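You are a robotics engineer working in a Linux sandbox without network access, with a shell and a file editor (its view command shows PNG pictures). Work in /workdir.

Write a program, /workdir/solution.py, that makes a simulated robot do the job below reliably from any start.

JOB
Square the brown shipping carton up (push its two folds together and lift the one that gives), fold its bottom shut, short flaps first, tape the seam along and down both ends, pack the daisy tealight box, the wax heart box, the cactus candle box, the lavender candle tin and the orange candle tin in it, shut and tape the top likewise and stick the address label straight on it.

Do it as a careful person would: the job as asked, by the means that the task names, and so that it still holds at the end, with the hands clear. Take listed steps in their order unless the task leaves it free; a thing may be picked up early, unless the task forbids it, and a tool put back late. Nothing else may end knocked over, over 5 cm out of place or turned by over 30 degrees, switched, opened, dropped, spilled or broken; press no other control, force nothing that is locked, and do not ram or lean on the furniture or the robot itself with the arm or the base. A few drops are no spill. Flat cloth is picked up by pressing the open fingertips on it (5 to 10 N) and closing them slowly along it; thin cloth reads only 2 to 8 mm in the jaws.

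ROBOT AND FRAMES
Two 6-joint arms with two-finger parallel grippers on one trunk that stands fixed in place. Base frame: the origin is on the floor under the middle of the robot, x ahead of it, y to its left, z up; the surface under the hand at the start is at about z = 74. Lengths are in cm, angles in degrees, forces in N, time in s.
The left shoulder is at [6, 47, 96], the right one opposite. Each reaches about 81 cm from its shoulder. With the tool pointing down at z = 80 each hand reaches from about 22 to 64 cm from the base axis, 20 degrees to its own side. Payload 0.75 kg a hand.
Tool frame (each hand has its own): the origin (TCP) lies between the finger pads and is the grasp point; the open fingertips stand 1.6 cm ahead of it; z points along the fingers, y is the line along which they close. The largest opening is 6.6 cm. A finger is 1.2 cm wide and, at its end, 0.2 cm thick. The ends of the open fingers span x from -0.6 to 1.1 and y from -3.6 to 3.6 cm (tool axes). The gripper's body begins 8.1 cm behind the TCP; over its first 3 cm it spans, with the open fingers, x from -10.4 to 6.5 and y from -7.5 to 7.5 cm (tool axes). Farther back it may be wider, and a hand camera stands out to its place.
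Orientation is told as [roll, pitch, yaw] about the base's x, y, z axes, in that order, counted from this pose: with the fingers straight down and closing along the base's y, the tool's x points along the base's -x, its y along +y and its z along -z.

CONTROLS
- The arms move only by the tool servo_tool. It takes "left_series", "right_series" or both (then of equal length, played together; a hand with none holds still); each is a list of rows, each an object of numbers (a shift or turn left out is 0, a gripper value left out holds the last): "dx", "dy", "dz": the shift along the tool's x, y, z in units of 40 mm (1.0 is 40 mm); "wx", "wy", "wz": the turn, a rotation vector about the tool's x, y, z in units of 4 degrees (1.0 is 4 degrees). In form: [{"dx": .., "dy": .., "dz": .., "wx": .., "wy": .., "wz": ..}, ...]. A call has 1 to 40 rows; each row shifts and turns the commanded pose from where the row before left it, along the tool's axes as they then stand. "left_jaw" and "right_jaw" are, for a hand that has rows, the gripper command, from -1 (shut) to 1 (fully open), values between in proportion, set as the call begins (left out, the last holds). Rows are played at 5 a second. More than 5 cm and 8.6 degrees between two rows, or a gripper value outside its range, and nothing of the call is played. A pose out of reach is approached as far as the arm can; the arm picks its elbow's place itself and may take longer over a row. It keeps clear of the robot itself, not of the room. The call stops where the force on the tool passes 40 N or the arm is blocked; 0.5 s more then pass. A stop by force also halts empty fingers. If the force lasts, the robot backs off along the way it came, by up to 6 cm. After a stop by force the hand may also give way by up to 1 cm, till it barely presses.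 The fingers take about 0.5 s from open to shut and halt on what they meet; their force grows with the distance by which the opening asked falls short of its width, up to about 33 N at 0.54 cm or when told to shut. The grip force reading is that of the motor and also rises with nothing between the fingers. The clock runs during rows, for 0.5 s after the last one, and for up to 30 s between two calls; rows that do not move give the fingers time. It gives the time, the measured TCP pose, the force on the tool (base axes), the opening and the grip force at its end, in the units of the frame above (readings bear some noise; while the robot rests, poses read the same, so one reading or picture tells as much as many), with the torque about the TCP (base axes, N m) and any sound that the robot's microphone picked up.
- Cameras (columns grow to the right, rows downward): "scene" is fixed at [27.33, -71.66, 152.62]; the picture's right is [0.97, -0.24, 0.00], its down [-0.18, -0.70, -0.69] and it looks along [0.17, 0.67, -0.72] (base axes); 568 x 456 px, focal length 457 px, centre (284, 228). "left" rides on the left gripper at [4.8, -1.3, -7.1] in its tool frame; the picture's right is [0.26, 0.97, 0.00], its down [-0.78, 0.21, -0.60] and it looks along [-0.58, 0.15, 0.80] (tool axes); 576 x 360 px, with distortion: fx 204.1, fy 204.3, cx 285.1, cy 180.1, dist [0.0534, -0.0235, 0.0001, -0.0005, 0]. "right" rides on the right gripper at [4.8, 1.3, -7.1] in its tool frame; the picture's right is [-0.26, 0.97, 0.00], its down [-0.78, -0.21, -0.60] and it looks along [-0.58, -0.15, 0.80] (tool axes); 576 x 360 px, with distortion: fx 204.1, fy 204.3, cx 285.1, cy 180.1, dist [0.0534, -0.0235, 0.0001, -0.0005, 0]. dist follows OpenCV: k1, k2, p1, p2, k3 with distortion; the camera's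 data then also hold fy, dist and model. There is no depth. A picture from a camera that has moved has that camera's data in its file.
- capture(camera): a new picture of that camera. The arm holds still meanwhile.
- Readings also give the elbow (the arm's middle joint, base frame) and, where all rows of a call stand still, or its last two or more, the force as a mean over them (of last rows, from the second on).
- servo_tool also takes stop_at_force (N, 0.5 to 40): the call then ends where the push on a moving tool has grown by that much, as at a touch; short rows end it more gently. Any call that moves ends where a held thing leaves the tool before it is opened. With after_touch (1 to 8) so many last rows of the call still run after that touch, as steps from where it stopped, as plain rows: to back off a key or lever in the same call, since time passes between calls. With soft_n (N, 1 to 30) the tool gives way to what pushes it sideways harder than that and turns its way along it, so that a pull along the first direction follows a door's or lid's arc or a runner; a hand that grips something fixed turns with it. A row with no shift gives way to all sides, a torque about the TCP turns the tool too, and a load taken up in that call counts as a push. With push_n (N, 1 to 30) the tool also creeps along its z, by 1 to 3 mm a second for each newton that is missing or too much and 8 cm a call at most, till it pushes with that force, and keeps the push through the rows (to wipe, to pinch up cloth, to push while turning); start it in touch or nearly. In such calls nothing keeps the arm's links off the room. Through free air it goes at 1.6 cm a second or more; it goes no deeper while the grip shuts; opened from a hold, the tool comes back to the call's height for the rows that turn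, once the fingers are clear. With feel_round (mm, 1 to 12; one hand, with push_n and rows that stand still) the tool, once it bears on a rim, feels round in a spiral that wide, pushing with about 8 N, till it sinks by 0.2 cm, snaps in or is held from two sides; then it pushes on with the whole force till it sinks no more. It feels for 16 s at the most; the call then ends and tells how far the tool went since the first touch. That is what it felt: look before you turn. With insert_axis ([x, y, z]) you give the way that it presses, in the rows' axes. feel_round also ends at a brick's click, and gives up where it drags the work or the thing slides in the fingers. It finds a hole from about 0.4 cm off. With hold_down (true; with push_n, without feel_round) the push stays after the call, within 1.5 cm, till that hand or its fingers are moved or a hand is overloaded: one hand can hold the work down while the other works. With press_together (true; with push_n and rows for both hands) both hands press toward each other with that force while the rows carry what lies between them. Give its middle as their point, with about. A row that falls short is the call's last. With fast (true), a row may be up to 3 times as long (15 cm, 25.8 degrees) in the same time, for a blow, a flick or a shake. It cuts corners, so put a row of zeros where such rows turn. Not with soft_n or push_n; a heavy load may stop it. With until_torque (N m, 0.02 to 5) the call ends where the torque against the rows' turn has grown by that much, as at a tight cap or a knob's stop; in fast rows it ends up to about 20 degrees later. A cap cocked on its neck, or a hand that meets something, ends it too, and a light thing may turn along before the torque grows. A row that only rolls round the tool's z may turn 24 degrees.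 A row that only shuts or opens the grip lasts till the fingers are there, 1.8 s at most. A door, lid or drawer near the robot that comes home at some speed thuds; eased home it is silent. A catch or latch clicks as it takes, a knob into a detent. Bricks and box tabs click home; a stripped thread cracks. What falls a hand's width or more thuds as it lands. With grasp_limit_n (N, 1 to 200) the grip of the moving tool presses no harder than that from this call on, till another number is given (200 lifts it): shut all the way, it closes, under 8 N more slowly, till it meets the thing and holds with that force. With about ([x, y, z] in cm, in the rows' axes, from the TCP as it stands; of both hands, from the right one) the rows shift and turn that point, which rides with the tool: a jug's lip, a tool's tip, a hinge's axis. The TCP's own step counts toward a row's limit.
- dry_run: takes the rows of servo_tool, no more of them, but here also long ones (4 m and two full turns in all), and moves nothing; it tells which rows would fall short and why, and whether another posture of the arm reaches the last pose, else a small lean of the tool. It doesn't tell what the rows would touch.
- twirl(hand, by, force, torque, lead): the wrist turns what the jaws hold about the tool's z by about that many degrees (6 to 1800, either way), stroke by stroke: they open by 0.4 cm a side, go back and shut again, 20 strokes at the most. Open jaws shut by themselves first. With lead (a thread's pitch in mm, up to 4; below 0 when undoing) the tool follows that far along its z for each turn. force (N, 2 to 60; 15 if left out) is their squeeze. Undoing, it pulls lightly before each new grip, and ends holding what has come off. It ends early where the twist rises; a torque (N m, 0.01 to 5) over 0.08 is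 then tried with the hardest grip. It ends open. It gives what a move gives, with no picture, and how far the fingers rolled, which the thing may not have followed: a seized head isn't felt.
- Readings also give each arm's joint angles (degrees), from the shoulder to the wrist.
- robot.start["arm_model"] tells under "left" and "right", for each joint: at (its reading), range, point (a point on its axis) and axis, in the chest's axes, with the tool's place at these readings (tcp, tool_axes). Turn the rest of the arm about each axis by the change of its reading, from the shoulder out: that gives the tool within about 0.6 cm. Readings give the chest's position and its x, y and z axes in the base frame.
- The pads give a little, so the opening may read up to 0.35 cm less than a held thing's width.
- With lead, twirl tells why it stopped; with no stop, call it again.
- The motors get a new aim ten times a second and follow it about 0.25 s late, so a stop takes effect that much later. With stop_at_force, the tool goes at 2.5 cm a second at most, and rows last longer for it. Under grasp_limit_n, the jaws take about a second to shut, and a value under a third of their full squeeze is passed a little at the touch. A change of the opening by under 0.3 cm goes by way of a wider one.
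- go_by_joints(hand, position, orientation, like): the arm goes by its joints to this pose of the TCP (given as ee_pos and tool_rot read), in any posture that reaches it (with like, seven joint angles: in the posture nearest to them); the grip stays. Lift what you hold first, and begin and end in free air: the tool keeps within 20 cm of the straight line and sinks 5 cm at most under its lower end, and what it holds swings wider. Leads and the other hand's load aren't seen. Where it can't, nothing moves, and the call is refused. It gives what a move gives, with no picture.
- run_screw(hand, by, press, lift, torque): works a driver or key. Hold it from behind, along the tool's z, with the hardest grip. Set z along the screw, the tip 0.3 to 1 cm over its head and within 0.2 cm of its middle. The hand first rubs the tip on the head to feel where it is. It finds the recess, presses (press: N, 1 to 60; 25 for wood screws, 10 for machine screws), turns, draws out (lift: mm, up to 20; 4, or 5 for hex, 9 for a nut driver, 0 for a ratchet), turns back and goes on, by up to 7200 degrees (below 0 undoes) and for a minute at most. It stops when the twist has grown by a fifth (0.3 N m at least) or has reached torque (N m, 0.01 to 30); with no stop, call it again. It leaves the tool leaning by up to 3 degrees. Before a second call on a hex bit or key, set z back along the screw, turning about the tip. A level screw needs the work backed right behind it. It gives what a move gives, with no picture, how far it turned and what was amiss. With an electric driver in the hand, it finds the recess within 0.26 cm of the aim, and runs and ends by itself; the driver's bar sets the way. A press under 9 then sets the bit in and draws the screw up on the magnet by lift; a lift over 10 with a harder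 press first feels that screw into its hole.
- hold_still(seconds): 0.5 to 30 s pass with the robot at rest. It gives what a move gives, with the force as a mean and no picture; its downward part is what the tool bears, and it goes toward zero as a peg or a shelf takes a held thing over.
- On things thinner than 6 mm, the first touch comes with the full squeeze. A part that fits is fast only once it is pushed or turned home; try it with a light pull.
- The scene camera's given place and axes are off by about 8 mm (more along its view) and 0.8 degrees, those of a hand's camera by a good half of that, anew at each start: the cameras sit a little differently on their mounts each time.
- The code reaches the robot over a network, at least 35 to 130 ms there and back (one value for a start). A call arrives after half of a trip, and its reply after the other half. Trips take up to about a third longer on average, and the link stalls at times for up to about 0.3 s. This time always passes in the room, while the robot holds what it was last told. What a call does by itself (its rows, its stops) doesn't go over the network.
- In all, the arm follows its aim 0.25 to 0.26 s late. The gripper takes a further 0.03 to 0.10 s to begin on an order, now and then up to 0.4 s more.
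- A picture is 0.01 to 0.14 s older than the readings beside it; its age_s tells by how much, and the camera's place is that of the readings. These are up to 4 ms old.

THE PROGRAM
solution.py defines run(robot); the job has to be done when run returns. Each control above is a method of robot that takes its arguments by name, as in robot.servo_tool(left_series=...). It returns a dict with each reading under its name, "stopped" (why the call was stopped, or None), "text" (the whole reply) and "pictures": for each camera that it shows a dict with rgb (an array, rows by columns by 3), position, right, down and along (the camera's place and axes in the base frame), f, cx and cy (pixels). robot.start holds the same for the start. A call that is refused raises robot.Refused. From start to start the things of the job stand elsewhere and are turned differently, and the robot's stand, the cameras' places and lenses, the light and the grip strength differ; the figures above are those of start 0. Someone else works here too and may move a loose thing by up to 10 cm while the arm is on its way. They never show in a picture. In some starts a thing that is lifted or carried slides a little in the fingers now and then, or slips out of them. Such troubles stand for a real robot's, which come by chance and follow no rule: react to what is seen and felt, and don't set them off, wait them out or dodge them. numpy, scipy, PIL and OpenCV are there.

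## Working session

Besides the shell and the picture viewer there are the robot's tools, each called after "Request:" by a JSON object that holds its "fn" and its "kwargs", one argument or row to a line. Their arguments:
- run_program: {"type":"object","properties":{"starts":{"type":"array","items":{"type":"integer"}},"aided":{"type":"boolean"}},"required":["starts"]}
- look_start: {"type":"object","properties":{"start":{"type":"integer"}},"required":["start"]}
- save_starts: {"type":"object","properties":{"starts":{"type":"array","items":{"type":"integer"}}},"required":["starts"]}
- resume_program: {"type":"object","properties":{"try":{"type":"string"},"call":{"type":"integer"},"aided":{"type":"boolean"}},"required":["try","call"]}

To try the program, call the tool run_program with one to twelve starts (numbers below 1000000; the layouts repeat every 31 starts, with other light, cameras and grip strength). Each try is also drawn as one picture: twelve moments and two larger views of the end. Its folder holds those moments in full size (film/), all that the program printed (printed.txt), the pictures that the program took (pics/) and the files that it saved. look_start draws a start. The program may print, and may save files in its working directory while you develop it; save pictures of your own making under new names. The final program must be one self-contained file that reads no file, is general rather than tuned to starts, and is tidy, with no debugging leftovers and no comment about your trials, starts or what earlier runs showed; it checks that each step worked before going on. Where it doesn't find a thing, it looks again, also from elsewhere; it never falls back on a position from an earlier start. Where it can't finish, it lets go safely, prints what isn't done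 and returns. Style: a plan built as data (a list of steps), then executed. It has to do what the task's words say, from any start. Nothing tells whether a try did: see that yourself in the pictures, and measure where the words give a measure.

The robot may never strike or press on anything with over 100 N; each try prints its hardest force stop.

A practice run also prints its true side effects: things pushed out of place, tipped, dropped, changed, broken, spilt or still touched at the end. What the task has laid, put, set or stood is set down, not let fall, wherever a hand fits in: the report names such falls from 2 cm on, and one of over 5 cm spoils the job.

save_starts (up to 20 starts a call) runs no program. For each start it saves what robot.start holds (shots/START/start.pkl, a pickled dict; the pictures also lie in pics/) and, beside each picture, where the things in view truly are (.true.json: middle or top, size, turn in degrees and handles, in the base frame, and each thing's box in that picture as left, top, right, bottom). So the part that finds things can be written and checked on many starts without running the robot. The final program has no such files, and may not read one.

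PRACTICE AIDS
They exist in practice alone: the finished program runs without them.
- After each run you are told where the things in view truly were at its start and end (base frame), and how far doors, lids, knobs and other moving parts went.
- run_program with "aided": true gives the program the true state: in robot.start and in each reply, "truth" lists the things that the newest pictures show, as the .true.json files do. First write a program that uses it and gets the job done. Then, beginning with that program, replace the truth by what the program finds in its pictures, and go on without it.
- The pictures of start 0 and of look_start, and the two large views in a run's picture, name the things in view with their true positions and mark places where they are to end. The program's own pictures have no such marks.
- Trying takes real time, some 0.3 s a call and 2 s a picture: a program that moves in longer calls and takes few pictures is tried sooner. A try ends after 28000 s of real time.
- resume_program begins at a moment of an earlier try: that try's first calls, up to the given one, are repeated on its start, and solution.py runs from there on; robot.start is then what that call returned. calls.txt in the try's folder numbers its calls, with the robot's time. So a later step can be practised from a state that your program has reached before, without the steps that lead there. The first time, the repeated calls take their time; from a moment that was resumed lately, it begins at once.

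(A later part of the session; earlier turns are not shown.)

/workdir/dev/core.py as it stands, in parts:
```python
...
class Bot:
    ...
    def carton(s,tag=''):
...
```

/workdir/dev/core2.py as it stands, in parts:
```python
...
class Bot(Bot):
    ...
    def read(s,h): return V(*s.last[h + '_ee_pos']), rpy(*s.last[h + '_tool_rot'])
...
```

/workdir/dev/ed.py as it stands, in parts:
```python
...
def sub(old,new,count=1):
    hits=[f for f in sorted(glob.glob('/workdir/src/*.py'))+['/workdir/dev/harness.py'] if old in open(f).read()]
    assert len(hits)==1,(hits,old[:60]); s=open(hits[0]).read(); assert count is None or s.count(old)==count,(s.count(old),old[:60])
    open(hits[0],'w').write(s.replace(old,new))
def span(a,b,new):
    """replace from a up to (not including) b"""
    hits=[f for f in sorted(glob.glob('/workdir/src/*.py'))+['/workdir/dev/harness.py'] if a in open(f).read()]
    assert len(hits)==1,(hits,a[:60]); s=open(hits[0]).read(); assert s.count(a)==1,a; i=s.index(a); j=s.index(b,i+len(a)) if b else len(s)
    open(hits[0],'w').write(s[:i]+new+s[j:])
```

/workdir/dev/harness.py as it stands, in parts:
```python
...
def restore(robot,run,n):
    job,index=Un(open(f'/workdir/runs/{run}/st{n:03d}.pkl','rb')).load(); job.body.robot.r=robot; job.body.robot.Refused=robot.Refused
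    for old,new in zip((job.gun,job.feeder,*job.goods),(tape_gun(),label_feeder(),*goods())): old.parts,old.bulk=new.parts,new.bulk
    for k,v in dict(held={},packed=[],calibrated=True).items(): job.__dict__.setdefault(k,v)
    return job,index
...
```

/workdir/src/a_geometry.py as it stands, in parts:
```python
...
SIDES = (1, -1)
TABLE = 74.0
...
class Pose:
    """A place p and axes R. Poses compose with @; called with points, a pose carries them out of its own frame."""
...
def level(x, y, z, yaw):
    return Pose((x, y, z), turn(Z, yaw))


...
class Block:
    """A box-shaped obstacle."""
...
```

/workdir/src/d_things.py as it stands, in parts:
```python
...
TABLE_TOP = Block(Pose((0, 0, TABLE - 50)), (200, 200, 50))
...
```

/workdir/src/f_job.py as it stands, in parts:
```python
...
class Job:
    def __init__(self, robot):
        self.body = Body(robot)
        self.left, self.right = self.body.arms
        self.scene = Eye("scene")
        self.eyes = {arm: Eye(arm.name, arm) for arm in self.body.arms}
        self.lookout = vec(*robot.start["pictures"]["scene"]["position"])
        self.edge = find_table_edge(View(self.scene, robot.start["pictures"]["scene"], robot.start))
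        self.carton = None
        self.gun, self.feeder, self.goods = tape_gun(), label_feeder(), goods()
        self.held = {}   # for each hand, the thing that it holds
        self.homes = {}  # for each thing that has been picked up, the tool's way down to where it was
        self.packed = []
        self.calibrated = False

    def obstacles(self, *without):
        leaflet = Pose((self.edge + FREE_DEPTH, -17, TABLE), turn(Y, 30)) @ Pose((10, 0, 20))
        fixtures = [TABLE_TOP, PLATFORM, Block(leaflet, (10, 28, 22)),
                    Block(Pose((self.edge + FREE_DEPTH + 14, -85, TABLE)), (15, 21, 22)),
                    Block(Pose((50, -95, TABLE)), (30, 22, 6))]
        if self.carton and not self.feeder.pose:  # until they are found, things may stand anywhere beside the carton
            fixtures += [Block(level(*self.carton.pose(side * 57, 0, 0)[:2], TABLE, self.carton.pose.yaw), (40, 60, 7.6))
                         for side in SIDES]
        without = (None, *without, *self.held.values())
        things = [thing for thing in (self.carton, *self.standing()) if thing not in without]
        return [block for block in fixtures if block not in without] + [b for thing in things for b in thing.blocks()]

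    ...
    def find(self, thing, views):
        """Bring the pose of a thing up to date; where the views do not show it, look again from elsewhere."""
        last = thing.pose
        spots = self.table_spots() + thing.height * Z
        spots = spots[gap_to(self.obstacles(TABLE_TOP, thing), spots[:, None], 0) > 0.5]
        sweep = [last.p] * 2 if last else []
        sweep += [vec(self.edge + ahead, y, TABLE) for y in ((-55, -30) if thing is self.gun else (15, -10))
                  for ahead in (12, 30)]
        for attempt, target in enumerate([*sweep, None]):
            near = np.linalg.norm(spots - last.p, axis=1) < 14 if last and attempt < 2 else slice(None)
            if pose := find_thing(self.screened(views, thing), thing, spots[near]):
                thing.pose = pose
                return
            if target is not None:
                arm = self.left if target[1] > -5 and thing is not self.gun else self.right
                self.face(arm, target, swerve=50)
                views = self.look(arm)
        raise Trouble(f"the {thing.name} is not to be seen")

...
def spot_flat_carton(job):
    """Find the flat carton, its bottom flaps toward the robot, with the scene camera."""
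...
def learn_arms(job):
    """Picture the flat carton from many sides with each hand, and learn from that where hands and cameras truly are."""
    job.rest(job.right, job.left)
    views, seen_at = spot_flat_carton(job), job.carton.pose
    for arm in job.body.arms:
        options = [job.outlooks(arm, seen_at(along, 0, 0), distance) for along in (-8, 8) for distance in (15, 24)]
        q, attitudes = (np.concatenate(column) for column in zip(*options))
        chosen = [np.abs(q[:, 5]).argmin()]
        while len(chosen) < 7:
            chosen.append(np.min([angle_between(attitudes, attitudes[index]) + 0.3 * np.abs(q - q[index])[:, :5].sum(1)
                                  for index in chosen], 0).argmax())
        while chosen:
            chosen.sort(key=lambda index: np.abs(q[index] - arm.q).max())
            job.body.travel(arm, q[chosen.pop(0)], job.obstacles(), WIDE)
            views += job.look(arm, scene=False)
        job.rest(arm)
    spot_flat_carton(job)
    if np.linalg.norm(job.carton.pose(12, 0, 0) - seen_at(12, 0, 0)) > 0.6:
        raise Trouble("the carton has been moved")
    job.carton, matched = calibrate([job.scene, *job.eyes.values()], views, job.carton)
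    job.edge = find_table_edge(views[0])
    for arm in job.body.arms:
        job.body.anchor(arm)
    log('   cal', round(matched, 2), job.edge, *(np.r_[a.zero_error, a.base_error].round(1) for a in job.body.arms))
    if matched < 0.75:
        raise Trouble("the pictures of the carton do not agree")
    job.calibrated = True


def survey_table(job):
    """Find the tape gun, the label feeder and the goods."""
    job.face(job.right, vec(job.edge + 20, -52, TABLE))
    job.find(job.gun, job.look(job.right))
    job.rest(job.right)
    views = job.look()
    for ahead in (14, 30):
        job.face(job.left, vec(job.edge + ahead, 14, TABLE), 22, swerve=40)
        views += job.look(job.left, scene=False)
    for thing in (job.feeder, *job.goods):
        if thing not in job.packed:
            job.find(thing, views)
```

```bash
cd /workdir && cat src/h_tape.py
```

```text
# ---------------------------------------------------------------------------------------------------------------------
# Taping
# ---------------------------------------------------------------------------------------------------------------------

ROLLER, ROLLER_RADIUS = vec(23.55, -3.35, 0), 1.1
GUN_WEIGHT, GUN_MIDDLE = 2.8, vec(11.5, 1.5, 0)
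GUN_BALLS = np.array([(x, 0, 0, 1.7) for x in (-4.5, -2, 0.5, 3, 5.5)]
                     + [(13.2 + 3 * cos(angle), 2.55 + 3 * sin(angle), 0, 3.2) for angle in range(0, 360, 45)]
                     + [(x, y, 1.6 * side, 1.4) for side in SIDES for x, y in (ROLLER[:2], (21.5, -1.8), (19, -1.5))])
GUN_HANG = Pose((4.7, -0.1, -0.95), axes_along(vec(sin(51), 0, -cos(51)), -Y))  # sunk until its handle meets the hand
GRIP_STIFFNESS = 0.7  # N m per degree

GUN_CANT = 3.5        # sideways, so that the push on the roller keeps the handle against the hand

# The tape's way. For each point: x and z on the carton, the way that the surface faces there, the gun's lean, and the
# forces that press the roller on and pull it along.
BEFORE_THE_FIRST_END = (-END - 2.5, 2.2, -90, -55)
ON_THE_FIRST_END = (-END, 0.7, -90, -58, 4, 0)
UP_THE_FIRST_END = [(-END, 2, -90, -60, 4, 2), (-END, 4.3, -90, -58, 4, 1.5), (-END, TOP + 1.2, -90, -50, 3, 2),
                    (-11.8, TOP + 0.3, 0, -36, 0, 2.5), (-11.6, TOP, 0, -22, 7, 2)]
ALONG_THE_SEAM = [(x, TOP, 0, -15, 9, 0.7) for x in (-8.6, -5.3, -2, 1.2, 4.4, 7.6, 10.6)]
ROUND_THE_SECOND_END = [(11.2, TOP, 0, 0, 6, 0.7), (11.6, TOP, 0, 30, 3, 0.7), (END + 0.3, TOP, 45, 44, 0, 1),
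                        (END + 0.4, 3.8, 90, 57, 0, 0), (END + 0.3, 2.6, 90, 66, 0, 0)]
ON_THE_SECOND_END = (END, 2.6, 90, 66, 5, 0)
DOWN_THE_SECOND_END = [(END, 0, 90, 65, 6.5, 0.7)]
CUTTING_LEANS = (-40, -48, -52, -56, -60)


def roller_at(carton, grip, x, z, facing, lean, push=0.0, pull=0.0):
    """The waypoint at which the gun's roller bears on the carton."""
    outward, onward = carton.R @ turn(Y, facing)[:, 2], carton.R @ turn(Y, facing)[:, 0]
    axes = carton.R @ turn(Y, lean) @ turn(X, -GUN_CANT) @ np.c_[-Z, -X, Y]
    gun = Pose(carton(x, -0.7, z) + ROLLER_RADIUS * outward - axes @ ROLLER, axes)
    tool, force = gun @ grip, pull * onward - push * outward
    moment = np.cross(gun(ROLLER) - tool.p, force) / 100
    return Press(Pose(tool.p, turn(axes[:, 2], moment @ axes[:, 2] / GRIP_STIFFNESS) @ tool.R), force + GUN_WEIGHT * Z,
                 moment + np.cross(gun(GUN_MIDDLE) - tool.p, GUN_WEIGHT * Z) / 100)


def way_to_handle(gun, tilt, swing):
    """Tool poses from above the lying gun down to its handle. Going up, they tilt so that the gun stays about level."""
    return [gun.pose @ Pose((4.5, 0, height - 0.7), turn(Z, swing) @ turn(Y, -tilt - 1.7 * height) @ turn(X, 180))
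            for height in (10, 4, 0)]


def take_gun(job):
    body, right, gun = job.body, job.right, job.gun

    def merit(slant):
        places, attitudes = map(np.array, zip(*((pose.p, pose.R) for pose in way_to_handle(gun, *slant))))
        ease = body.ease(right, places, attitudes, job.obstacles(gun, TABLE_TOP), 5)[0]
        return min(ease.min(), 0.8) + slant[0] / 50 - abs(slant[1]) / 25

    slant = max(lattice(range(10, 36, 5), range(-15, 16, 5)), key=merit)
    log('   gun tilt', slant, round(merit(slant) - slant[0] / 50 + abs(slant[1]) / 25, 1))
    hover_over(job, right, gun, way_to_handle(gun, *slant)[0], 5)
    above, near, grasp = way = way_to_handle(gun, *slant)
    body.settle(right, near)
    job.confirm(gun, right)
    body.settle(right, grasp, 0.3)
    body.set_jaws(right, 0, 0.6)
    if not 1.7 < body.width(right) < 2.7:
        body.set_jaws(right, 5)
        raise Trouble("the hand has missed the tape gun's handle")
    job.held[right], job.homes[gun] = gun, way
    right.load = np.c_[GUN_HANG.local(GUN_BALLS[:, :3]), GUN_BALLS[:, 3]]
    body.move(right, near, above)
    dbg(job, ('hang',), False)
    for limit in (14, 200):  # a light grip lets the gun sink until its handle rests against the hand
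        body.set_jaws(right, 0, 1, grasp_limit_n=limit)
        dbg(job, ('hang',), False)
    right.opening = body.width(right)
    body.anchor(right)


def gun_in_hand(job, views):
    """The tool's pose on the gun, if the pictures show it hanging as it should."""
    tool = job.body.tool(job.right)

    def grip(x):
        return GUN_HANG @ Pose(x[:3], from_rotvec(x[3:]))

    def model(x):
        return [(placed(blocks, tool @ grip(x).inverse()), paint) for blocks, paint in job.gun.parts]

    x, d, matched = refine([view.past(job.carton.blocks()) for view in views], model, (0.4, 0.1, 0.4, 1, 5, 1),
                           (1.5, 1, 0.6, 0.4))
    log('   in hand', x, d, round(matched, 2))
    return grip(x) if matched > 0.38 and abs(x[4]) < 7 else None


def bring_gun_up(job):
    """Bring the gun before the carton's first end; returns the tool's pose on it."""
    body, right = job.body, job.right
    body.travel(right, roller_at(job.carton.pose, GUN_HANG, *BEFORE_THE_FIRST_END).pose, job.obstacles())
    views = job.look(job.left, right)
    job.carton = find_carton(views, job.carton) or job.carton
    if grip := gun_in_hand(job, views):
        return grip
    raise Trouble("the tape gun sits askew in the hand")


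class Strip:
    """A strip of tape that is being laid. Tape that comes off the roll is heard to rip, about every 2.6 cm."""

    def __init__(self, job, grip):
        self.job, self.grip, self.point, self.harder = job, grip, BEFORE_THE_FIRST_END, 0.0

    def roll(self, *points):
        """Tells whether tape has come off the roll on the way."""
        body, right, roller = self.job.body, self.job.right, self.grip.local(ROLLER)
        self.point = points[-1]
        body.move(right, *(roller_at(self.job.carton.pose, self.grip, *place, push + self.harder * (push > 3), pull)
                           for *place, push, pull in points), speed=3, turn_rate=15)
        dbg(self.job, ('tape', self.grip, (*self.point, self.harder)), False)
        if "snap" in body.heard:
            raise Trouble("the tape has parted")
        if np.linalg.norm(body.tool(right)(roller) - right.pose(roller)) > 3.2:
            raise Trouble("the tape gun has not followed the carton")
        return "rip" in body.heard

    def land(self, point):
        for self.harder in (0, 1.3, 2.6, 4):
            if self.roll(point):
                return True
        return False

    def run(self, points):
        silent = 0
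        for point in points:
            silent = 0 if self.roll(point) else silent + 1
            self.harder = min(self.harder + 1.5 * silent, 3)
            if silent == 3:
                raise Trouble("the tape does not take on the seam")

    def cut(self):
        """Tip the gun back until its blade parts the tape."""
        body, (x, z, facing, *_) = self.job.body, self.point
        for lean in CUTTING_LEANS:
            point = (x, z, facing, facing + lean, 4.5 + self.harder / 2, 1)
            body.move(self.job.right, roller_at(self.job.carton.pose, self.grip, *point), speed=3, turn_rate=15)
            dbg(self.job, ('tape', self.grip, point), False)
            if "snap" in body.heard:
                return

    def finish(self):
        """Cut the tape, wherever the gun is, and lift the gun clear of the carton."""
        body, (x, z, facing, *_) = self.job.body, self.point
        if facing >= 0 and "snap" not in body.heard:
            self.cut()
        out = x + 2 * sin(facing)
        way = [(out, z + 0.5 + 2 * cos(facing), facing, max(facing - 52, -55)), (out, 9, facing, 20 * sin(facing))]
        body.move(self.job.right, *(roller_at(self.job.carton.pose, self.grip, *point) for point in way))
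        body.anchor(self.job.right)


def hold_beside_seam(job):
    """Shift the left hand out of the gun's way, to hold the carton down beside the seam."""
    body, left, pose = job.body, job.left, job.carton.pose
    gun_lane = Block(pose @ Pose((10, 6, 30)), (40, 10, 24))
    spot = pose(4, -6.3, TOP)
    ease, q = body.ease(left, touching(spot + 1.5 * Z, Z, ATTITUDES), ATTITUDES, job.obstacles() + [gun_lane], SHUT)
    axes = ATTITUDES[(np.minimum(ease, 1) - np.abs(q - left.q).max(1) / 150).argmax()]
    log('   beside', ease.max().round(1), angle_between(axes, left.pose.R).round())
    body.move(left, left.pose.shifted(2.5 * Z))
    body.anchor(left)
    body.set_jaws(left, SHUT)
    body.settle(left, touch(spot + 1.5 * Z, Z, axes).pose, 0.4)
    body.move(left, touch(spot, Z, axes), touch(spot, Z, axes, 13), speed=2)


def tape_seam(job):
    """One strip of tape: up the first end, along the seam, down the second end, and cut."""
    take_gun(job)
    strip = Strip(job, bring_gun_up(job))
    try:
        job.body.settle(job.right, roller_at(job.carton.pose, strip.grip, -END - 1.5, *ON_THE_FIRST_END[1:4]).pose, 0.3)
        dbg(job, ('tape', strip.grip, 'ready'))
        if not strip.land(ON_THE_FIRST_END):
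            raise Trouble("the tape does not take on the end wall")
        strip.roll(*UP_THE_FIRST_END)
        strip.harder = 0
        strip.run(ALONG_THE_SEAM[:3])
        hold_beside_seam(job)
        strip.run(ALONG_THE_SEAM[3:])
        strip.roll(*ROUND_THE_SECOND_END)
        strip.land(ON_THE_SECOND_END)
        strip.roll(*DOWN_THE_SECOND_END)
        dbg(job, 'far wall')
    finally:
        strip.finish()
        job.body.move(job.left, job.left.pose.shifted(8 * Z))
        job.body.anchor(job.left)


def put_back(job, arm):
    """Set what a hand holds down where it was picked up."""
    way = job.homes[job.held[arm]]
    job.body.travel(arm, way[0], job.obstacles())
    job.body.move(arm, *way[1:], speed=4)
    release(job, arm, *way[-2::-1])


def return_gun(job):
    put_back(job, job.right)
    job.find(job.gun, job.look(job.right))


def taped(views, carton, points, normal):
    """For points on the line of the seam, whether some view shows another colour there than on either side."""
    strips = carton(points[:, None] + np.outer((-1.2, 0, 1.2, -5, -4, 4, 5), Y))
    contrast = np.zeros(len(points))
    for view in views:
        if unit(carton.local(view.pose.p) - points.mean(0)) @ normal > 0.2:
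            pixels = view.project(strips)
            colours = sample(view.saturation, pixels, 0) * np.exp(1j * np.radians(sample(view.hue, pixels, 0)))
            apart = np.abs(colours[:, :3].mean(1, keepdims=True) - colours[:, 3:]).min(1)
            contrast = np.maximum(contrast, apart * ~sample(view.hidden, pixels, 0, 1).any(1))
    log('   taped', contrast) if contrast.min() < 0.06 else None
    return contrast > 0.04


def check_tape(job):
    """See that the tape lies along the seam and down both ends."""
    job.carton, views = replace(job.carton, upper=CLOSED), []
    lines = [(lattice((side * END,), (0,), (3.8, 3, 2.2, 1.4)), side * X) for side in SIDES]
    lines += [(lattice(side * np.linspace(1, 11, 6), (0,), (TOP,)), Z) for side in SIDES]
    for swerve in (0, 50, 50):
        for arm in job.body.arms:
            job.face(arm, job.carton.pose(-arm.sign * END, 0, 3), 14, swerve, 2 * job.carton.pose.R @ vec(-arm.sign, 0, 1))
        views += job.look(*job.body.arms)
        job.carton = find_carton(views, job.carton) or job.carton
        if all([taped(views, job.carton.pose, *line).mean() > 0.7 for line in lines]):
            job.carton = replace(job.carton, taped=True)
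            return
    raise Trouble("the tape does not lie all along the seam and down both ends")
```

```bash
cd /workdir && cat src/e_vision.py; cat dev/ed.py; cat dev/rr.py; cat dev/lg; cat dev/tr
```

```text
# ---------------------------------------------------------------------------------------------------------------------
# Seeing
# ---------------------------------------------------------------------------------------------------------------------

class Eye:
    """A camera, with what has been learned about how it sits on its mount and about its colour cast."""

    def __init__(self, name, arm=None):
        self.name, self.arm = name, arm
        self.mount_error = Pose()
        self.casts = []


class View:
    """One picture, white-balanced on its brightest parts."""

    def __init__(self, eye, picture, reading):
        self.eye = eye
        self.focal = vec(picture["f"], picture.get("fy", picture["f"]))
        self.centre = vec(picture["cx"], picture["cy"]) - 0.5
        self.distortion = picture.get("dist", (0, 0))[:2]
        self.mount = Pose(picture["position"], axes_along(vec(*picture["along"]), vec(*picture["down"])))
        if eye.arm:
            self.joints = np.delete(reading[f"{eye.name}_joint angles"], 2)
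            self.mount = Arm(eye.name).pose_at(self.joints).inverse() @ self.mount
        rgb = cv2.GaussianBlur(np.float32(picture["rgb"]), (0, 0), 0.7)
        some = rgb[::4, ::4].reshape(-1, 3)
        ranked = some[np.argsort(some.min(1))]
        white = np.median(ranked[int(0.86 * len(some)):int(0.96 * len(some))], 0) + 1
        eye.casts.append(white / white.mean())
        rgb /= np.median(eye.casts, 0) * max(white.mean(), 150)
        self.hue, self.saturation, self.value = cv2.split(cv2.cvtColor(rgb, cv2.COLOR_RGB2HSV))
        dark = np.float32(self.value < 0.48)
        blueness = cv2.blur((rgb[..., 2] - rgb[..., 0]) * dark, (7, 7)) / (cv2.blur(self.value * dark, (7, 7)) + 0.02)
        self.bluish = cv2.dilate(np.uint8(blueness > 0.06), np.ones((5, 5)))
        dull = np.uint8(dark * (cv2.blur(self.saturation * self.value, (3, 3)) < 0.04) * (1 - self.bluish))
        self.hidden = cv2.dilate(cv2.morphologyEx(dull, cv2.MORPH_OPEN, np.ones((4, 4))), np.ones((5, 5)))
        self.painted, self.screens = {}, []

    def past(self, screens):
        """The same view, taking what lies behind some blocks as hidden."""
        view = copy.copy(self)
        view.screens = screens
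        return view

    def in_sight(self, points):
        eye = self.pose.p
        return ~np.any([block.pierced(eye, points, 0.98) for block in self.screens], 0)

    @property
    def pose(self):
        arm = self.eye.arm
        carrier = arm.pose_at(self.joints + arm.zero_error) if arm else Pose()
        return carrier @ self.mount @ self.eye.mount_error

    def project(self, points):
        seen = self.pose.local(points)
        flat = seen[..., :2] / np.maximum(seen[..., 2:], 0.01)
        squared = np.minimum((flat ** 2).sum(-1, keepdims=True), 3.2)
        return self.centre + self.focal * flat * (1 + self.distortion[0] * squared + self.distortion[1] * squared ** 2)

    def share_of(self, paint):
        if paint not in self.painted:
            self.painted[paint] = cv2.GaussianBlur(np.float32(paint(self)), (0, 0), 0.8)
        return self.painted[paint]

    def votes(self, paint, points):
        """1 where points show in a colour, -1 where they do not, 0 where they are hidden or out of the picture."""
        share = self.share_of(paint)
        ballot = np.where(self.hidden & (share < 0.5), 0, 2 * share - 1)
        return sample(ballot, self.project(points), order=0) * self.in_sight(points)


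def sample(image, pixels, order=1, outside=0):
    return map_coordinates(image, [pixels[..., 1], pixels[..., 0]], order=order, cval=outside)


def core_of(blocks):
    """A few points spread through the inside of blocks."""
    return np.concatenate([block.pose(lattice(*((-0.8, 0, 0.8) if half > 1.7 else (0,) for half in block.half))
                                      * block.half) for block in blocks])


def search(views, parts, spots, yaws):
    """The pose, out of all spots and yaws, at which the parts of a thing show best in their colours."""
    promise = sum(view.votes(parts[0][1], spots) for view in views)
    spots = spots[(promise > 0) | (np.arange(len(spots)) == promise.argmax())]
    scores = np.zeros((len(yaws), len(spots)))
    for blocks, paint in parts:
        points = core_of(blocks)
        for view in views:
            for score, yaw in zip(scores, yaws):
                score += view.votes(paint, spots[:, None] + points @ turn(Z, yaw).T).mean(1)
    yaw, spot = np.unravel_index(scores.argmax(), scores.shape)
    return level(*spots[spot], yaws[yaw])


@functools.lru_cache(maxsize=None)
def edge_marks(half):
    """Points along the edges of a block, and the directions of these edges."""
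    points, directions = [], []
    for axis in np.flatnonzero(np.array(half) > 0.5):
        count = int(np.clip(3 * half[axis], 2, 14))
        ticks = [np.linspace(-1, 1, 2 * count + 1)[1::2] if other == axis else SIDES for other in range(3)]
        points.append(lattice(*ticks) * half)
        directions.append(np.tile(np.eye(3)[axis], (4 * count, 1)))
    return np.concatenate(points), np.concatenate(directions)


def marks_on(blocks):
    return np.concatenate([block.pose(edge_marks(block.half)[0]) for block in blocks])


class Outline:
    """The marks on the outline of some blocks in a view, each matched with the nearby edge of their colour."""

    def __init__(self, view, blocks, paint, reach):
        self.view, camera = view, view.pose
        points = marks_on(blocks)
        directions = np.concatenate([edge_marks(block.half)[1] @ block.pose.R.T for block in blocks])
        across = unit(np.cross(directions, points - camera.p))
        probes = points + vec(-0.6, -0.03, 0.03, 0.6)[:, None, None] * across
        covered = np.any([block.pierced(camera.p, probes) for block in blocks], 0)
        outward = 1.0 * (covered[1] & ~covered[2:].any(0)) - (covered[2] & ~covered[:2].any(0))
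        pixels = view.project(points)
        index = np.flatnonzero((outward != 0) & (sample(view.hidden, pixels, 0, 1) == 0) & view.in_sight(points))
        points, pixels = points[index], pixels[index]
        normals = unit((view.project(points + 0.01 * directions[index]) - pixels)[:, ::-1] * (1, -1))
        scales = ((view.project(points + 0.01 * (outward[:, None] * across)[index]) - pixels) * normals).sum(1) * 100
        normals, scales = normals * np.sign(scales)[:, None], np.abs(scales)
        steps = np.linspace(-1, 1, 41) * np.maximum(reach * scales, 3)[:, None]
        line = pixels[:, None] + steps[..., None] * normals[:, None]
        blur = (np.maximum(steps[:, -1] / 12, 1.8)[:, None] * normals)[:, None]
        drop = sample(view.share_of(paint), line - blur) - sample(view.share_of(paint), line + blur)
        drop *= sample(view.hidden, line + blur, 0, 1) == 0
        best = (drop * (1 - 0.4 * np.abs(np.linspace(-1, 1, 41)))).argmax(1)
        peak = np.maximum(drop - 0.3, 0) * (np.abs(steps - steps[np.arange(len(best)), best, None])
                                            <= np.maximum(steps[:, -1:] / 8, 3))
        found = peak.max(1, initial=0) > 0.1
        edges = (line * peak[..., None]).sum(1)[found] / peak.sum(1)[found, None]
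        self.expected = len(index)
        self.index, self.edges, self.gauge = index[found], edges, (normals / scales[:, None])[found]

    def misfit(self, marks):
        return ((self.view.project(marks[self.index]) - self.edges) * self.gauge).sum(1)


def refine(views, model, spread, reaches=(2, 1.2, 0.7, 0.5)):
    """Fit outlines to the pictures. model(x) gives painted parts; x is thought to lie within about spread of zero.

    Returns x, its remaining uncertainty, and the share of the visible outline that was found where it should be.
    """
    x, spread = np.zeros(len(spread)), vec(*spread)
    for reach in reaches:
        outlines = [[Outline(view, blocks, paint, reach) for view in views] for blocks, paint in model(x * spread)]

        def misfit(guess):
            marks = [marks_on(blocks) for blocks, _ in model(guess * spread)]
            return np.concatenate([outline.misfit(points) for part, points in zip(outlines, marks) for outline in part])

        errors = misfit(x)
        slopes = np.array([(misfit(x + 0.01 * nudge) - errors) * 100 for nudge in np.eye(len(x))]).T
        step = np.zeros(len(x))
        for tolerance in reach * vec(1, 0.6, 0.4, 0.3, 0.3):
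            weighted = slopes.T / (1 + ((errors + slopes @ step) / tolerance) ** 2) ** 2 / 0.3 ** 2
            certainty = weighted @ slopes + np.eye(len(x))
            step = -np.linalg.solve(certainty, weighted @ errors + x)
        x = x + step
    matched = (np.abs(misfit(x)) < 0.35).sum() / max(sum(outline.expected for part in outlines for outline in part), 12)
    return x * spread, np.sqrt(np.diag(np.linalg.inv(certainty))) * spread, matched


def nudged(pose, x):
    """A pose shifted on the table by x[0] and x[1] and turned by x[2]."""
    return Pose(pose.p + (x[0], x[1], 0), turn(Z, x[2]) @ pose.R)


def around(point, span, step=1.2):
    ticks = np.arange(-span, span + 0.01, step)
    return point + lattice(ticks, ticks, (0,))


def find_thing(views, thing, spots):
    """The pose of a thing that stands near one of the spots, or None."""
    rough = search(views, thing.parts, spots, thing.yaws)
    x, doubt, matched = refine(views, lambda x: [(placed(blocks, nudged(rough, x)), paint) for blocks, paint in thing.parts],
                               (2, 2, 15 * (len(thing.yaws) > 1)))
    pose = nudged(rough, x)
    votes = [np.array([view.votes(paint, pose(core_of(blocks))) for view in views]) for blocks, paint in thing.parts]
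    shown = np.mean([(part > 0).any(0).sum() / max(part.any(0).sum(), 0.6 * part.shape[1]) for part in votes])
    log('   find', thing.name[:6], pose.p[:2].round(1), round(pose.yaw), doubt, round(matched, 2), round(shown, 2))
    return pose if matched > 0.45 and doubt[:2].max() < 0.35 and shown > 0.7 else None


def fit_carton(views, carton, span):
    """How well a carton shows within a span of where it is expected, and its place, skew and flaps there."""
    pose = carton.pose
    if span:
        parts = [(carton.at(Pose(R=pose.R)).blocks(), CARD_BROWN)]
        pose = search(views, parts, around(pose.p, span, 1.5), range(-30, 31, 6)) @ Pose(R=pose.R)
    loose = max(carton.upper + carton.lower) < 60

    def shaped(x):
        return carton.at(nudged(pose, x), skew=carton.skew + x[3], upper=tuple(carton.upper + x[4:])).resting()

    flaps = [carton.standing * (2 if angle > 85 else 5) for angle in carton.upper]
    x, doubt, matched = refine(views, lambda x: [(shaped(x).blocks(), CARD_BROWN)],
                               (2, 2, 6, 10 * (loose and carton.skew < 85), *flaps), (3, 2, 1.2, 0.7, 0.5))
    log('   carton', span, shaped(x).pose.p[:2].round(1), round(shaped(x).pose.yaw), round(shaped(x).skew), np.round(shaped(x).upper), doubt[:2].max().round(2), round(matched, 2))
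    return matched * (doubt[:2].max() < 0.3 and doubt[2] < 1.5), shaped(x)


def find_carton(views, carton):
    """The carton as the views show it, or None. If it is not as expected, other places and skews are tried."""
    fits = [fit_carton(views, carton, 0)]
    if fits[0][0] < 0.7:
        skews = [] if carton.standing else [88, 72, 50, 25, 0]
        fits += [fit_carton(views, replace(carton, skew=skew).resting(), 15) for skew in {carton.skew, *skews}]
    matched, found = max(fits, key=lambda fit: fit[0])
    return found if matched > 0.55 else None


def find_table_edge(view):
    """The x at which the bright table top begins."""
    ticks = np.arange(12, 42, 0.25)
    pixels = view.project(lattice(ticks, np.arange(-45, 25, 1.5), (TABLE,))).reshape(len(ticks), -1, 2)
    rise = np.clip(np.diff(sample(view.share_of(paper), pixels, outside=1), axis=0), 0, None).mean(1)
    return ticks[np.convolve(rise, np.ones(3), "same").argmax()]


def calibrate(eyes, views, carton):
    """Fit the errors of cameras and arms so that all views agree on the carton; returns it and the share matched."""
    panels = carton.at(Pose(R=carton.pose.R)).blocks()
    spread = [3, 3, 5]
    for eye in eyes:
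        spread += [0.45] * 3 + [0.4] * 3 + [0.8, 0.5, 0.5, 3, 3, 3, 0.8, 0.8, 0.3] if eye.arm else [0.8, 0.8, 1.2] + [0.8] * 3

    def model(x):
        rest = x[3:]
        for eye in eyes:
            eye.mount_error, rest = Pose(rest[:3], from_rotvec(rest[3:6])), rest[6:]
            if eye.arm:
                eye.arm.zero_error, eye.arm.base_error, rest = rest[:6], rest[6:9], rest[9:]
        return [(placed(panels, nudged(Pose(carton.pose.p), x)), CARD_BROWN)]

    x, _, matched = refine(views, model, spread, (4, 3, 2, 1.2, 0.7, 0.5))
    return carton.at(nudged(carton.pose, x)), matched


import glob
def sub(old,new,count=1):
    hits=[f for f in sorted(glob.glob('/workdir/src/*.py'))+['/workdir/dev/harness.py'] if old in open(f).read()]
    assert len(hits)==1,(hits,old[:60]); s=open(hits[0]).read(); assert count is None or s.count(old)==count,(s.count(old),old[:60])
    open(hits[0],'w').write(s.replace(old,new))
def span(a,b,new):
    """replace from a up to (not including) b"""
    hits=[f for f in sorted(glob.glob('/workdir/src/*.py'))+['/workdir/dev/harness.py'] if a in open(f).read()]
    assert len(hits)==1,(hits,a[:60]); s=open(hits[0]).read(); assert s.count(a)==1,a; i=s.index(a); j=s.index(b,i+len(a)) if b else len(s)
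    open(hits[0],'w').write(s[:i]+new+s[j:])
"""offline helpers: load(run) -> dict n->reading ; job_at(run,n)"""
import sys,os,glob,pickle; sys.dont_write_bytecode=True
os.makedirs('/workdir/tmp/off',exist_ok=True); os.chdir('/workdir/tmp/off')
for f in sorted(glob.glob('/workdir/src/*.py'))+['/workdir/dev/harness.py']: exec(compile(open(f).read(),f,'exec'))
log=print
def load(run):
    out={}; f=open(f'/workdir/runs/{run}/rec.pkl','rb'); last={}
    try:
        while 1:
            n,r=pickle.load(f); last={**last,**r}; out[n]=dict(last,T={t['name'].replace('brown shipping ','').replace('carton ',''):t for t in r.get('truth') or []})
    except EOFError: return out
class Dummy: Refused=KeyError
def job_at(run,n=None):
    n=n or int(sorted(glob.glob(f'/workdir/runs/{run}/st*.pkl'))[-1][-7:-4]); return restore(Dummy(),run,n)[0]
def view(job,run,n,R=None):
    f=glob.glob(f'/workdir/runs/{run}/c{n:03d}_?.png')[0]; eye={'s':job.scene,'l':job.eyes[job.left],'r':job.eyes[job.right]}[f[-5]]
    return View(eye,dict(json.load(open(f[:-3]+'json')),rgb=cv2.imread(f)[...,::-1]),(R or load(run))[n])
def draw(v,parts,size=300,reach=.6):
    hsv=cv2.merge([v.hue,v.saturation,v.value]); im=np.clip(cv2.cvtColor(hsv,cv2.COLOR_HSV2BGR)*215,0,255)
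    m=np.dstack([v.hidden*120.,v.share_of(parts[0][1])*255,v.share_of(parts[0][1])*255]); P=np.concatenate([v.project(marks_on(b)) for b,_ in parts])
    P=np.clip(P,0,im.shape[1::-1]); c=(P.min(0)+P.max(0))/2; k=size/((P.max(0)-P.min(0)).max()*1.2+20); A=np.c_[np.eye(2)*k,size/2-c*k]
    im,m=[cv2.warpAffine(np.uint8(i),A,(size,size)) for i in(im,m)]
    for b,p in parts:
        o=Outline(v,b,p,reach)
        for q in v.project(marks_on(b)): cv2.circle(im,tuple(np.int32(np.clip(q*k+A[:,2],-9,9999)).tolist()),0,(255,0,0),-1)
        for q in o.edges: cv2.circle(m,tuple(np.int32(q*k+A[:,2]).tolist()),1,(0,0,255),-1)
    return np.hstack([im,m])
def sheet(ims,cols=3):
    ims=ims+[ims[0]*0]*(-len(ims)%cols); cv2.imwrite('/workdir/tmp/a.png',np.vstack([np.hstack(ims[i:i+cols]) for i in range(0,len(ims),cols)]))
#!/bin/bash
# dev/lg [runprefix] [from-step] : logs of a run
cd /workdir; p=${1:-$(basename $(dev/last) | cut -c1-3)}
for d in runs/$p*; do echo "#### $d"; sed -n "/next ${2:-0}:/,\$p" $d/log.txt > /tmp/lg.txt; [ -s /tmp/lg.txt ] || cp $d/log.txt /tmp/lg.txt; sed 's/  */ /g; s/\[ /[/g; s/ \]/]/g; s/-0\([], ]\)/0\1/g; s/\.\([] ]\)/\1/g' /tmp/lg.txt | cut -c1-${W:-200} | tail -${N:-200}; done
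#!/bin/bash
# dev/tr [run] : troubles only, with the step they happened in
cd /workdir; N=9999 W=${W:-210} dev/lg $1 | awk '/^== mark/{s=$3" "$4" step "$7} /####|FAILED|FINISHED|ABORT|^wall/{print} /TROUBLE|TEXT/{print "  ["s"] "$0}'
```

```bash
cd /workdir && python3 - <<'E'
exec(open('/workdir/dev/ed.py').read())
span("""Block(Pose((50, -95, TABLE)), (30, 22, 6))]
""","        without = (None,","""Block(Pose((50, -95, TABLE)), (30, 22, 6)), *self.unexplored]
""")
sub("""        self.packed = []
        self.calibrated""","""        self.packed = []
        self.unexplored = []  # where the things that have not been found yet may stand
        self.calibrated""")
sub("self.obstacles(TABLE_TOP, thing), spots[:, None]","self.obstacles(TABLE_TOP, thing, *self.unexplored), spots[:, None]")
sub("""    views, seen_at = spot_flat_carton(job), job.carton.pose
""","""    views, seen_at = spot_flat_carton(job), job.carton.pose
    job.unexplored = [Block(level(*seen_at(side * 57, 0, 0)[:2], TABLE, seen_at.yaw), (40, 60, 7.6)) for side in SIDES]
""")
sub("""            job.find(thing, views)

""","""            job.find(thing, views)
    job.unexplored = []

""")
sub("dict(held={},packed=[],calibrated=True)","dict(held={},packed=[],calibrated=True,unexplored=[])")
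E
dev/b UNTIL=6 TRIES=2
```

```text
(no output)
```

Request:
{"fn": "run_program", "kwargs": {
  "starts": [1,2,18,23],
  "aided": true
}}

```text
start 1: the program ran to its end; ended at 286 s after 128 calls; force stops 2, the hardest at 46 N; side effects: none; picture: runs/067_start1/film.png
truly, at the start (base frame, cm): brown shipping carton middle [44.2, -13.5, 74.2], turned -72.0 degrees; daisy tealight box middle [40.7, 21.4, 75.2], turned 111.0 degrees; brown shipping carton inside top [40.0, -14.9, 82.8], turned -72.0 degrees; wax heart box middle [30.5, 24.0, 75.3], turned 120.0 degrees; cactus candle box middle [30.5, 8.8, 76.0], turned -74.0 degrees; lavender candle tin middle [41.4, 10.2, 75.9], turned -99.0 degrees; orange candle tin middle [53.1, 23.6, 75.9], turned 91.0 degrees; address label middle [54.3, 11.8, 81.5], turned -83.0 degrees; brown shipping carton left bottom flap middle [34.6, -13.0, 74.9], turned to 0.0 degrees (shut 90.0, open 0.0); brown shipping carton front bottom flap middle [35.3, -16.4, 74.2], turned to 0.0 degrees (shut 90.0, open 0.0); brown shipping carton left wall middle [43.1, -10.2, 74.9], turned to 2.0 degrees (shut 90.0, open 0.0); label feeder middle [56.9, 12.1, 77.7], turned -83.0 degrees; brown shipping carton left top flap middle [51.7, -7.4, 74.9], turned to 0.0 degrees (shut 90.0, open 0.0); brown shipping carton front top flap middle [53.2, -10.6, 74.2], turned to 0.0 degrees (shut 90.0, open 0.0); brown shipping carton back bottom flap middle [40.6, -32.6, 75.2], turned to 0.0 degrees (shut 90.0, open 0.0); brown shipping carton back wall middle [49.5, -29.7, 75.2], turned to 178.0 degrees (shut 90.0, open 0.0)
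truly, at the end (base frame, cm): brown shipping carton middle [38.7, -14.0, 74.2], turned -60.0 degrees; daisy tealight box middle [40.7, 21.4, 75.2], turned 111.0 degrees; wax heart box middle [30.5, 24.0, 75.3], turned 120.0 degrees; cactus candle box middle [30.5, 8.8, 76.0], turned -74.0 degrees; lavender candle tin middle [41.6, 10.2, 75.9], turned -100.0 degrees; orange candle tin middle [53.1, 23.6, 75.9], turned 91.0 degrees; address label middle [54.3, 11.8, 81.5], turned -83.0 degrees; label feeder middle [56.9, 12.1, 77.7], turned -83.0 degrees; brown shipping carton left top flap middle [41.0, 0.1, 82.8], turned to -0.0 degrees (shut 90.0, open 0.0); brown shipping carton right bottom flap middle [37.5, -30.0, 82.8], turned to -0.0 degrees (shut 90.0, open 0.0); brown shipping carton back bottom flap middle [31.7, -20.6, 91.4], turned to 0.2 degrees (shut 90.0, open 0.0); brown shipping carton back top flap middle [47.9, -11.3, 91.4], turned to 0.1 degrees (shut 90.0, open 0.0); care cards box middle [82.8, 19.0, 77.0], turned -92.0 degrees; brown shipping carton left wall middle [33.2, -4.4, 82.8], turned to 82.4 degrees (shut 90.0, open 0.0); brown shipping carton right wall middle [45.3, -25.5, 82.8], turned to 82.4 degrees (shut 90.0, open 0.0); brown shipping carton back wall middle [39.8, -15.9, 91.4], turned to 97.6 degrees (shut 90.0, open 0.0)
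truly, parts that move: brown shipping carton left bottom flap turns from 90 (shut) to 0 (open) degrees: 0 at the start, 0 to 0 on the way, 0 at the end; brown shipping carton front bottom flap turns from 90 (shut) to 0 (open) degrees: 0 at the start, 0 to 0.4 on the way, 0.3 at the end; brown shipping carton left wall turns from 90 (shut) to 0 (open) degrees: 2 at the start, 2 to 135 on the way, 82.4 at the end; brown shipping carton left top flap turns from 90 (shut) to 0 (open) degrees: 0 at the start, 0 to 0 on the way, -0 at the end; brown shipping carton front top flap turns from 90 (shut) to 0 (open) degrees: 0 at the start, 0 to 0.8 on the way, 0.5 at the end; brown shipping carton back bottom flap turns from 90 (shut) to 0 (open) degrees: 0 at the start, 0 to 0.2 on the way, 0.2 at the end; brown shipping carton back wall turns from 90 (shut) to 0 (open) degrees: 178 at the start, 45 to 178 on the way, 97.6 at the end; brown shipping carton back top flap turns from 90 (shut) to 0 (open) degrees: 0 at the start, 0 to 0.1 on the way, 0.1 at the end

start 2: the program ran to its end; ended at 324 s after 178 calls; force stops 0; side effects: none; picture: runs/067_start2/film.png
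truly, at the start (base frame, cm): brown shipping carton middle [37.9, -17.0, 74.2], turned -66.0 degrees; daisy tealight box middle [39.5, 12.3, 75.2], turned -99.0 degrees; brown shipping carton inside top [33.9, -18.8, 82.8], turned -66.0 degrees; wax heart box middle [29.9, 15.2, 75.3], turned -34.0 degrees; cactus candle box middle [29.3, 6.4, 76.0], turned -87.0 degrees; lavender candle tin middle [47.9, 6.3, 75.9], turned -117.0 degrees; orange candle tin middle [47.6, 17.8, 75.9], turned -172.0 degrees; address label middle [59.6, 8.3, 81.5], turned -102.0 degrees; brown shipping carton left wall middle [36.5, -13.8, 74.9], turned to 2.0 degrees (shut 90.0, open 0.0); brown shipping carton left bottom flap middle [28.3, -17.5, 74.9], turned to 0.0 degrees (shut 90.0, open 0.0); brown shipping carton front bottom flap middle [29.4, -20.9, 74.2], turned to 0.0 degrees (shut 90.0, open 0.0); brown shipping carton back wall middle [44.9, -32.5, 75.2], turned to 178.0 degrees (shut 90.0, open 0.0); brown shipping carton back bottom flap middle [36.4, -36.3, 75.2], turned to 0.0 degrees (shut 90.0, open 0.0); brown shipping carton left top flap middle [44.7, -10.1, 74.9], turned to 0.0 degrees (shut 90.0, open 0.0); brown shipping carton front top flap middle [46.5, -13.1, 74.2], turned to 0.0 degrees (shut 90.0, open 0.0); brown shipping carton right wall middle [46.4, -35.7, 74.5], turned to 2.0 degrees (shut 90.0, open 0.0)
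truly, at the end (base frame, cm): brown shipping carton middle [37.4, -12.8, 74.2], turned -51.0 degrees; wax heart box middle [29.9, 15.2, 75.3], turned -34.0 degrees; cactus candle box middle [29.5, 6.3, 76.0], turned -87.0 degrees; lavender candle tin middle [47.9, 6.3, 75.9], turned -117.0 degrees; address label middle [59.6, 8.3, 81.5], turned -102.0 degrees; brown shipping carton back wall middle [40.9, -17.2, 90.6], turned to 109.2 degrees (shut 90.0, open 0.0); brown shipping carton back bottom flap middle [33.6, -23.1, 90.6], turned to 0.0 degrees (shut 90.0, open 0.0); brown shipping carton back top flap middle [48.2, -11.3, 90.6], turned to 0.0 degrees (shut 90.0, open 0.0); brown shipping carton left top flap middle [38.5, 0.1, 82.5], turned to 0.1 degrees (shut 90.0, open 0.0); brown shipping carton left wall middle [31.5, -5.5, 82.5], turned to 70.8 degrees (shut 90.0, open 0.0); brown shipping carton left bottom flap middle [24.5, -11.2, 82.5], turned to 0.0 degrees (shut 90.0, open 0.0); brown shipping carton right wall middle [46.8, -24.5, 82.3], turned to 70.8 degrees (shut 90.0, open 0.0); brown shipping carton right bottom flap middle [39.7, -30.1, 82.3], turned to 0.4 degrees (shut 90.0, open 0.0); brown shipping carton right top flap middle [53.8, -18.8, 82.3], turned to -0.0 degrees (shut 90.0, open 0.0); brown shipping carton front top flap middle [44.7, -6.9, 74.3], turned to 1.2 degrees (shut 90.0, open 0.0); brown shipping carton front bottom flap middle [30.1, -18.7, 74.2], turned to 0.3 degrees (shut 90.0, open 0.0)
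truly, parts that move: brown shipping carton left wall turns from 90 (shut) to 0 (open) degrees: 2 at the start, 2 to 135 on the way, 70.8 at the end; brown shipping carton left bottom flap turns from 90 (shut) to 0 (open) degrees: 0 at the start, 0 to 0 on the way, 0 at the end; brown shipping carton front bottom flap turns from 90 (shut) to 0 (open) degrees: 0 at the start, 0 to 0.3 on the way, 0.3 at the end; brown shipping carton back wall turns from 90 (shut) to 0 (open) degrees: 178 at the start, 45 to 178 on the way, 109.2 at the end; brown shipping carton back bottom flap turns from 90 (shut) to 0 (open) degrees: 0 at the start, 0 to 0 on the way, 0 at the end; brown shipping carton left top flap turns from 90 (shut) to 0 (open) degrees: 0 at the start, 0 to 0.1 on the way, 0.1 at the end; brown shipping carton front top flap turns from 90 (shut) to 0 (open) degrees: 0 at the start, 0 to 1.5 on the way, 1.2 at the end; brown shipping carton right wall turns from 90 (shut) to 0 (open) degrees: 2 at the start, 2 to 135 on the way, 70.8 at the end

start 18: the program ran to its end; ended at 206 s after 83 calls; force stops 0; side effects: none; picture: runs/067_start18/film.png
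truly, at the start (base frame, cm): brown shipping carton middle [39.7, -12.4, 74.2], turned -82.0 degrees; daisy tealight box middle [39.8, 20.1, 75.2], turned -25.0 degrees; brown shipping carton inside top [35.3, -13.1, 82.8], turned -82.0 degrees; wax heart box middle [28.7, 15.2, 75.3], turned -85.0 degrees; cactus candle box middle [30.0, 6.1, 76.0], turned -100.0 degrees; lavender candle tin middle [43.9, 6.1, 75.9], turned 92.0 degrees; orange candle tin middle [54.2, 25.0, 75.9], turned -9.0 degrees; address label middle [53.0, 10.6, 81.5], turned -80.0 degrees; brown shipping carton left bottom flap middle [30.3, -10.3, 74.9], turned to 0.0 degrees (shut 90.0, open 0.0); brown shipping carton front bottom flap middle [30.5, -13.8, 74.2], turned to 0.0 degrees (shut 90.0, open 0.0); brown shipping carton left wall middle [39.2, -9.0, 74.9], turned to 2.0 degrees (shut 90.0, open 0.0); brown shipping carton back bottom flap middle [33.0, -30.6, 75.2], turned to 0.0 degrees (shut 90.0, open 0.0); brown shipping carton back wall middle [42.2, -29.3, 75.2], turned to 178.0 degrees (shut 90.0, open 0.0); brown shipping carton left top flap middle [48.1, -7.7, 74.9], turned to 0.0 degrees (shut 90.0, open 0.0); label feeder middle [55.6, 11.0, 77.7], turned -80.0 degrees; brown shipping carton front top flap middle [49.0, -11.1, 74.2], turned to 0.0 degrees (shut 90.0, open 0.0)
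truly, at the end (base frame, cm): brown shipping carton middle [33.9, -21.8, 87.6], turned -51.0 degrees; daisy tealight box middle [39.8, 20.1, 75.2], turned -25.0 degrees; brown shipping carton inside top [40.7, -16.4, 92.1], turned -51.0 degrees; wax heart box middle [28.7, 15.2, 75.3], turned -85.0 degrees; cactus candle box middle [30.0, 6.1, 76.0], turned -100.0 degrees; lavender candle tin middle [43.9, 6.1, 75.9], turned 92.0 degrees; orange candle tin middle [54.2, 25.0, 75.9], turned -9.0 degrees; address label middle [53.0, 10.6, 81.5], turned -80.0 degrees; brown shipping carton left bottom flap middle [33.0, -6.8, 96.6], turned to 0.0 degrees (shut 90.0, open 0.0); brown shipping carton right bottom flap middle [48.3, -25.8, 96.6], turned to -0.0 degrees (shut 90.0, open 0.0); brown shipping carton front bottom flap middle [34.0, -21.8, 97.0], turned to 0.2 degrees (shut 90.0, open 0.0); brown shipping carton back bottom flap middle [47.4, -10.8, 97.0], turned to 0.0 degrees (shut 90.0, open 0.0); brown shipping carton left wall middle [33.0, -6.8, 87.6], turned to 90.6 degrees (shut 90.0, open 0.0); brown shipping carton right wall middle [48.3, -25.8, 87.6], turned to 90.6 degrees (shut 90.0, open 0.0); brown shipping carton back wall middle [47.4, -10.8, 87.6], turned to 89.4 degrees (shut 90.0, open 0.0); brown shipping carton left top flap middle [33.0, -6.8, 78.7], turned to 0.0 degrees (shut 90.0, open 0.0)
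truly, parts that move: brown shipping carton left bottom flap turns from 90 (shut) to 0 (open) degrees: 0 at the start, 0 to 0 on the way, 0 at the end; brown shipping carton front bottom flap turns from 90 (shut) to 0 (open) degrees: 0 at the start, 0 to 0.2 on the way, 0.2 at the end; brown shipping carton left wall turns from 90 (shut) to 0 (open) degrees: 2 at the start, 2 to 135 on the way, 90.6 at the end; brown shipping carton back bottom flap turns from 90 (shut) to 0 (open) degrees: 0 at the start, 0 to 0 on the way, 0 at the end; brown shipping carton back wall turns from 90 (shut) to 0 (open) degrees: 178 at the start, 45 to 178 on the way, 89.4 at the end; brown shipping carton left top flap turns from 90 (shut) to 0 (open) degrees: 0 at the start, 0 to 0 on the way, 0 at the end; brown shipping carton front top flap turns from 90 (shut) to 0 (open) degrees: 0 at the start, 0 to 0.4 on the way, 0.4 at the end; brown shipping carton back top flap turns from 90 (shut) to 0 (open) degrees: 0 at the start, 0 to 0.2 on the way, 0.2 at the end

start 23: the program ran to its end; ended at 336 s after 187 calls; force stops 0; side effects: none; picture: runs/067_start23/film.png
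truly, at the start (base frame, cm): brown shipping carton middle [33.6, -16.0, 74.2], turned -75.0 degrees; daisy tealight box middle [36.7, 13.6, 75.2], turned 92.0 degrees; brown shipping carton inside top [29.3, -17.1, 82.8], turned -75.0 degrees; wax heart box middle [29.1, 18.8, 75.3], turned -86.0 degrees; cactus candle box middle [30.8, 4.1, 76.0], turned 165.0 degrees; lavender candle tin middle [39.9, 4.4, 75.9], turned 172.0 degrees; orange candle tin middle [51.8, 20.1, 75.9], turned 46.0 degrees; address label middle [49.1, 7.5, 81.5], turned -90.0 degrees; brown shipping carton back top flap middle [47.2, -29.9, 75.2], turned to 0.0 degrees (shut 90.0, open 0.0); brown shipping carton back wall middle [38.1, -32.3, 75.2], turned to 178.0 degrees (shut 90.0, open 0.0); brown shipping carton back bottom flap middle [29.1, -34.8, 75.2], turned to 0.0 degrees (shut 90.0, open 0.0); brown shipping carton front top flap middle [42.7, -13.5, 74.2], turned to 0.0 degrees (shut 90.0, open 0.0); brown shipping carton left top flap middle [41.4, -10.2, 74.9], turned to 0.0 degrees (shut 90.0, open 0.0); label feeder middle [51.7, 7.5, 77.7], turned -90.0 degrees; red tape gun middle [43.0, -54.8, 76.9], turned -12.0 degrees; brown shipping carton left wall middle [32.7, -12.6, 74.9], turned to 2.0 degrees (shut 90.0, open 0.0)
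truly, at the end (base frame, cm): daisy tealight box middle [36.7, 13.6, 75.2], turned 92.0 degrees; wax heart box middle [29.1, 18.8, 75.3], turned -86.0 degrees; cactus candle box middle [42.5, 22.4, 76.0], turned -120.0 degrees; lavender candle tin middle [39.9, 4.4, 75.9], turned 172.0 degrees; orange candle tin middle [51.8, 20.1, 75.9], turned 46.0 degrees; address label middle [49.1, 7.5, 81.5], turned -90.0 degrees; brown shipping carton back wall middle [38.2, -19.2, 91.5], turned to 87.0 degrees (shut 90.0, open 0.0); brown shipping carton back top flap middle [46.5, -14.9, 91.5], turned to 0.7 degrees (shut 90.0, open 0.0); brown shipping carton back bottom flap middle [29.8, -23.5, 91.5], turned to 0.0 degrees (shut 90.0, open 0.0); brown shipping carton left wall middle [32.8, -8.8, 82.8], turned to 93.0 degrees (shut 90.0, open 0.0); brown shipping carton left top flap middle [40.9, -4.7, 82.8], turned to 0.0 degrees (shut 90.0, open 0.0); brown shipping carton left bottom flap middle [24.8, -12.9, 82.8], turned to 0.0 degrees (shut 90.0, open 0.0); brown shipping carton right wall middle [44.0, -30.4, 82.9], turned to 93.0 degrees (shut 90.0, open 0.0); brown shipping carton right top flap middle [51.9, -26.2, 82.8], turned to 1.5 degrees (shut 90.0, open 0.0); brown shipping carton right bottom flap middle [35.9, -34.5, 82.8], turned to -0.0 degrees (shut 90.0, open 0.0); brown shipping carton front top flap middle [47.0, -15.7, 74.3], turned to 1.2 degrees (shut 90.0, open 0.0)
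truly, parts that move: brown shipping carton back top flap turns from 90 (shut) to 0 (open) degrees: 0 at the start, 0 to 0.7 on the way, 0.7 at the end; brown shipping carton back wall turns from 90 (shut) to 0 (open) degrees: 178 at the start, 45 to 178 on the way, 87 at the end; brown shipping carton back bottom flap turns from 90 (shut) to 0 (open) degrees: 0 at the start, 0 to 0 on the way, 0 at the end; brown shipping carton front top flap turns from 90 (shut) to 0 (open) degrees: 0 at the start, 0 to 5.5 on the way, 1.2 at the end; brown shipping carton left top flap turns from 90 (shut) to 0 (open) degrees: 0 at the start, 0 to 0 on the way, 0 at the end; brown shipping carton left wall turns from 90 (shut) to 0 (open) degrees: 2 at the start, 2 to 135 on the way, 93 at the end; brown shipping carton left bottom flap turns from 90 (shut) to 0 (open) degrees: 0 at the start, 0 to 0 on the way, 0 at the end; brown shipping carton front bottom flap turns from 90 (shut) to 0 (open) degrees: 0 at the start, 0 to 1 on the way, 0.8 at the end
```

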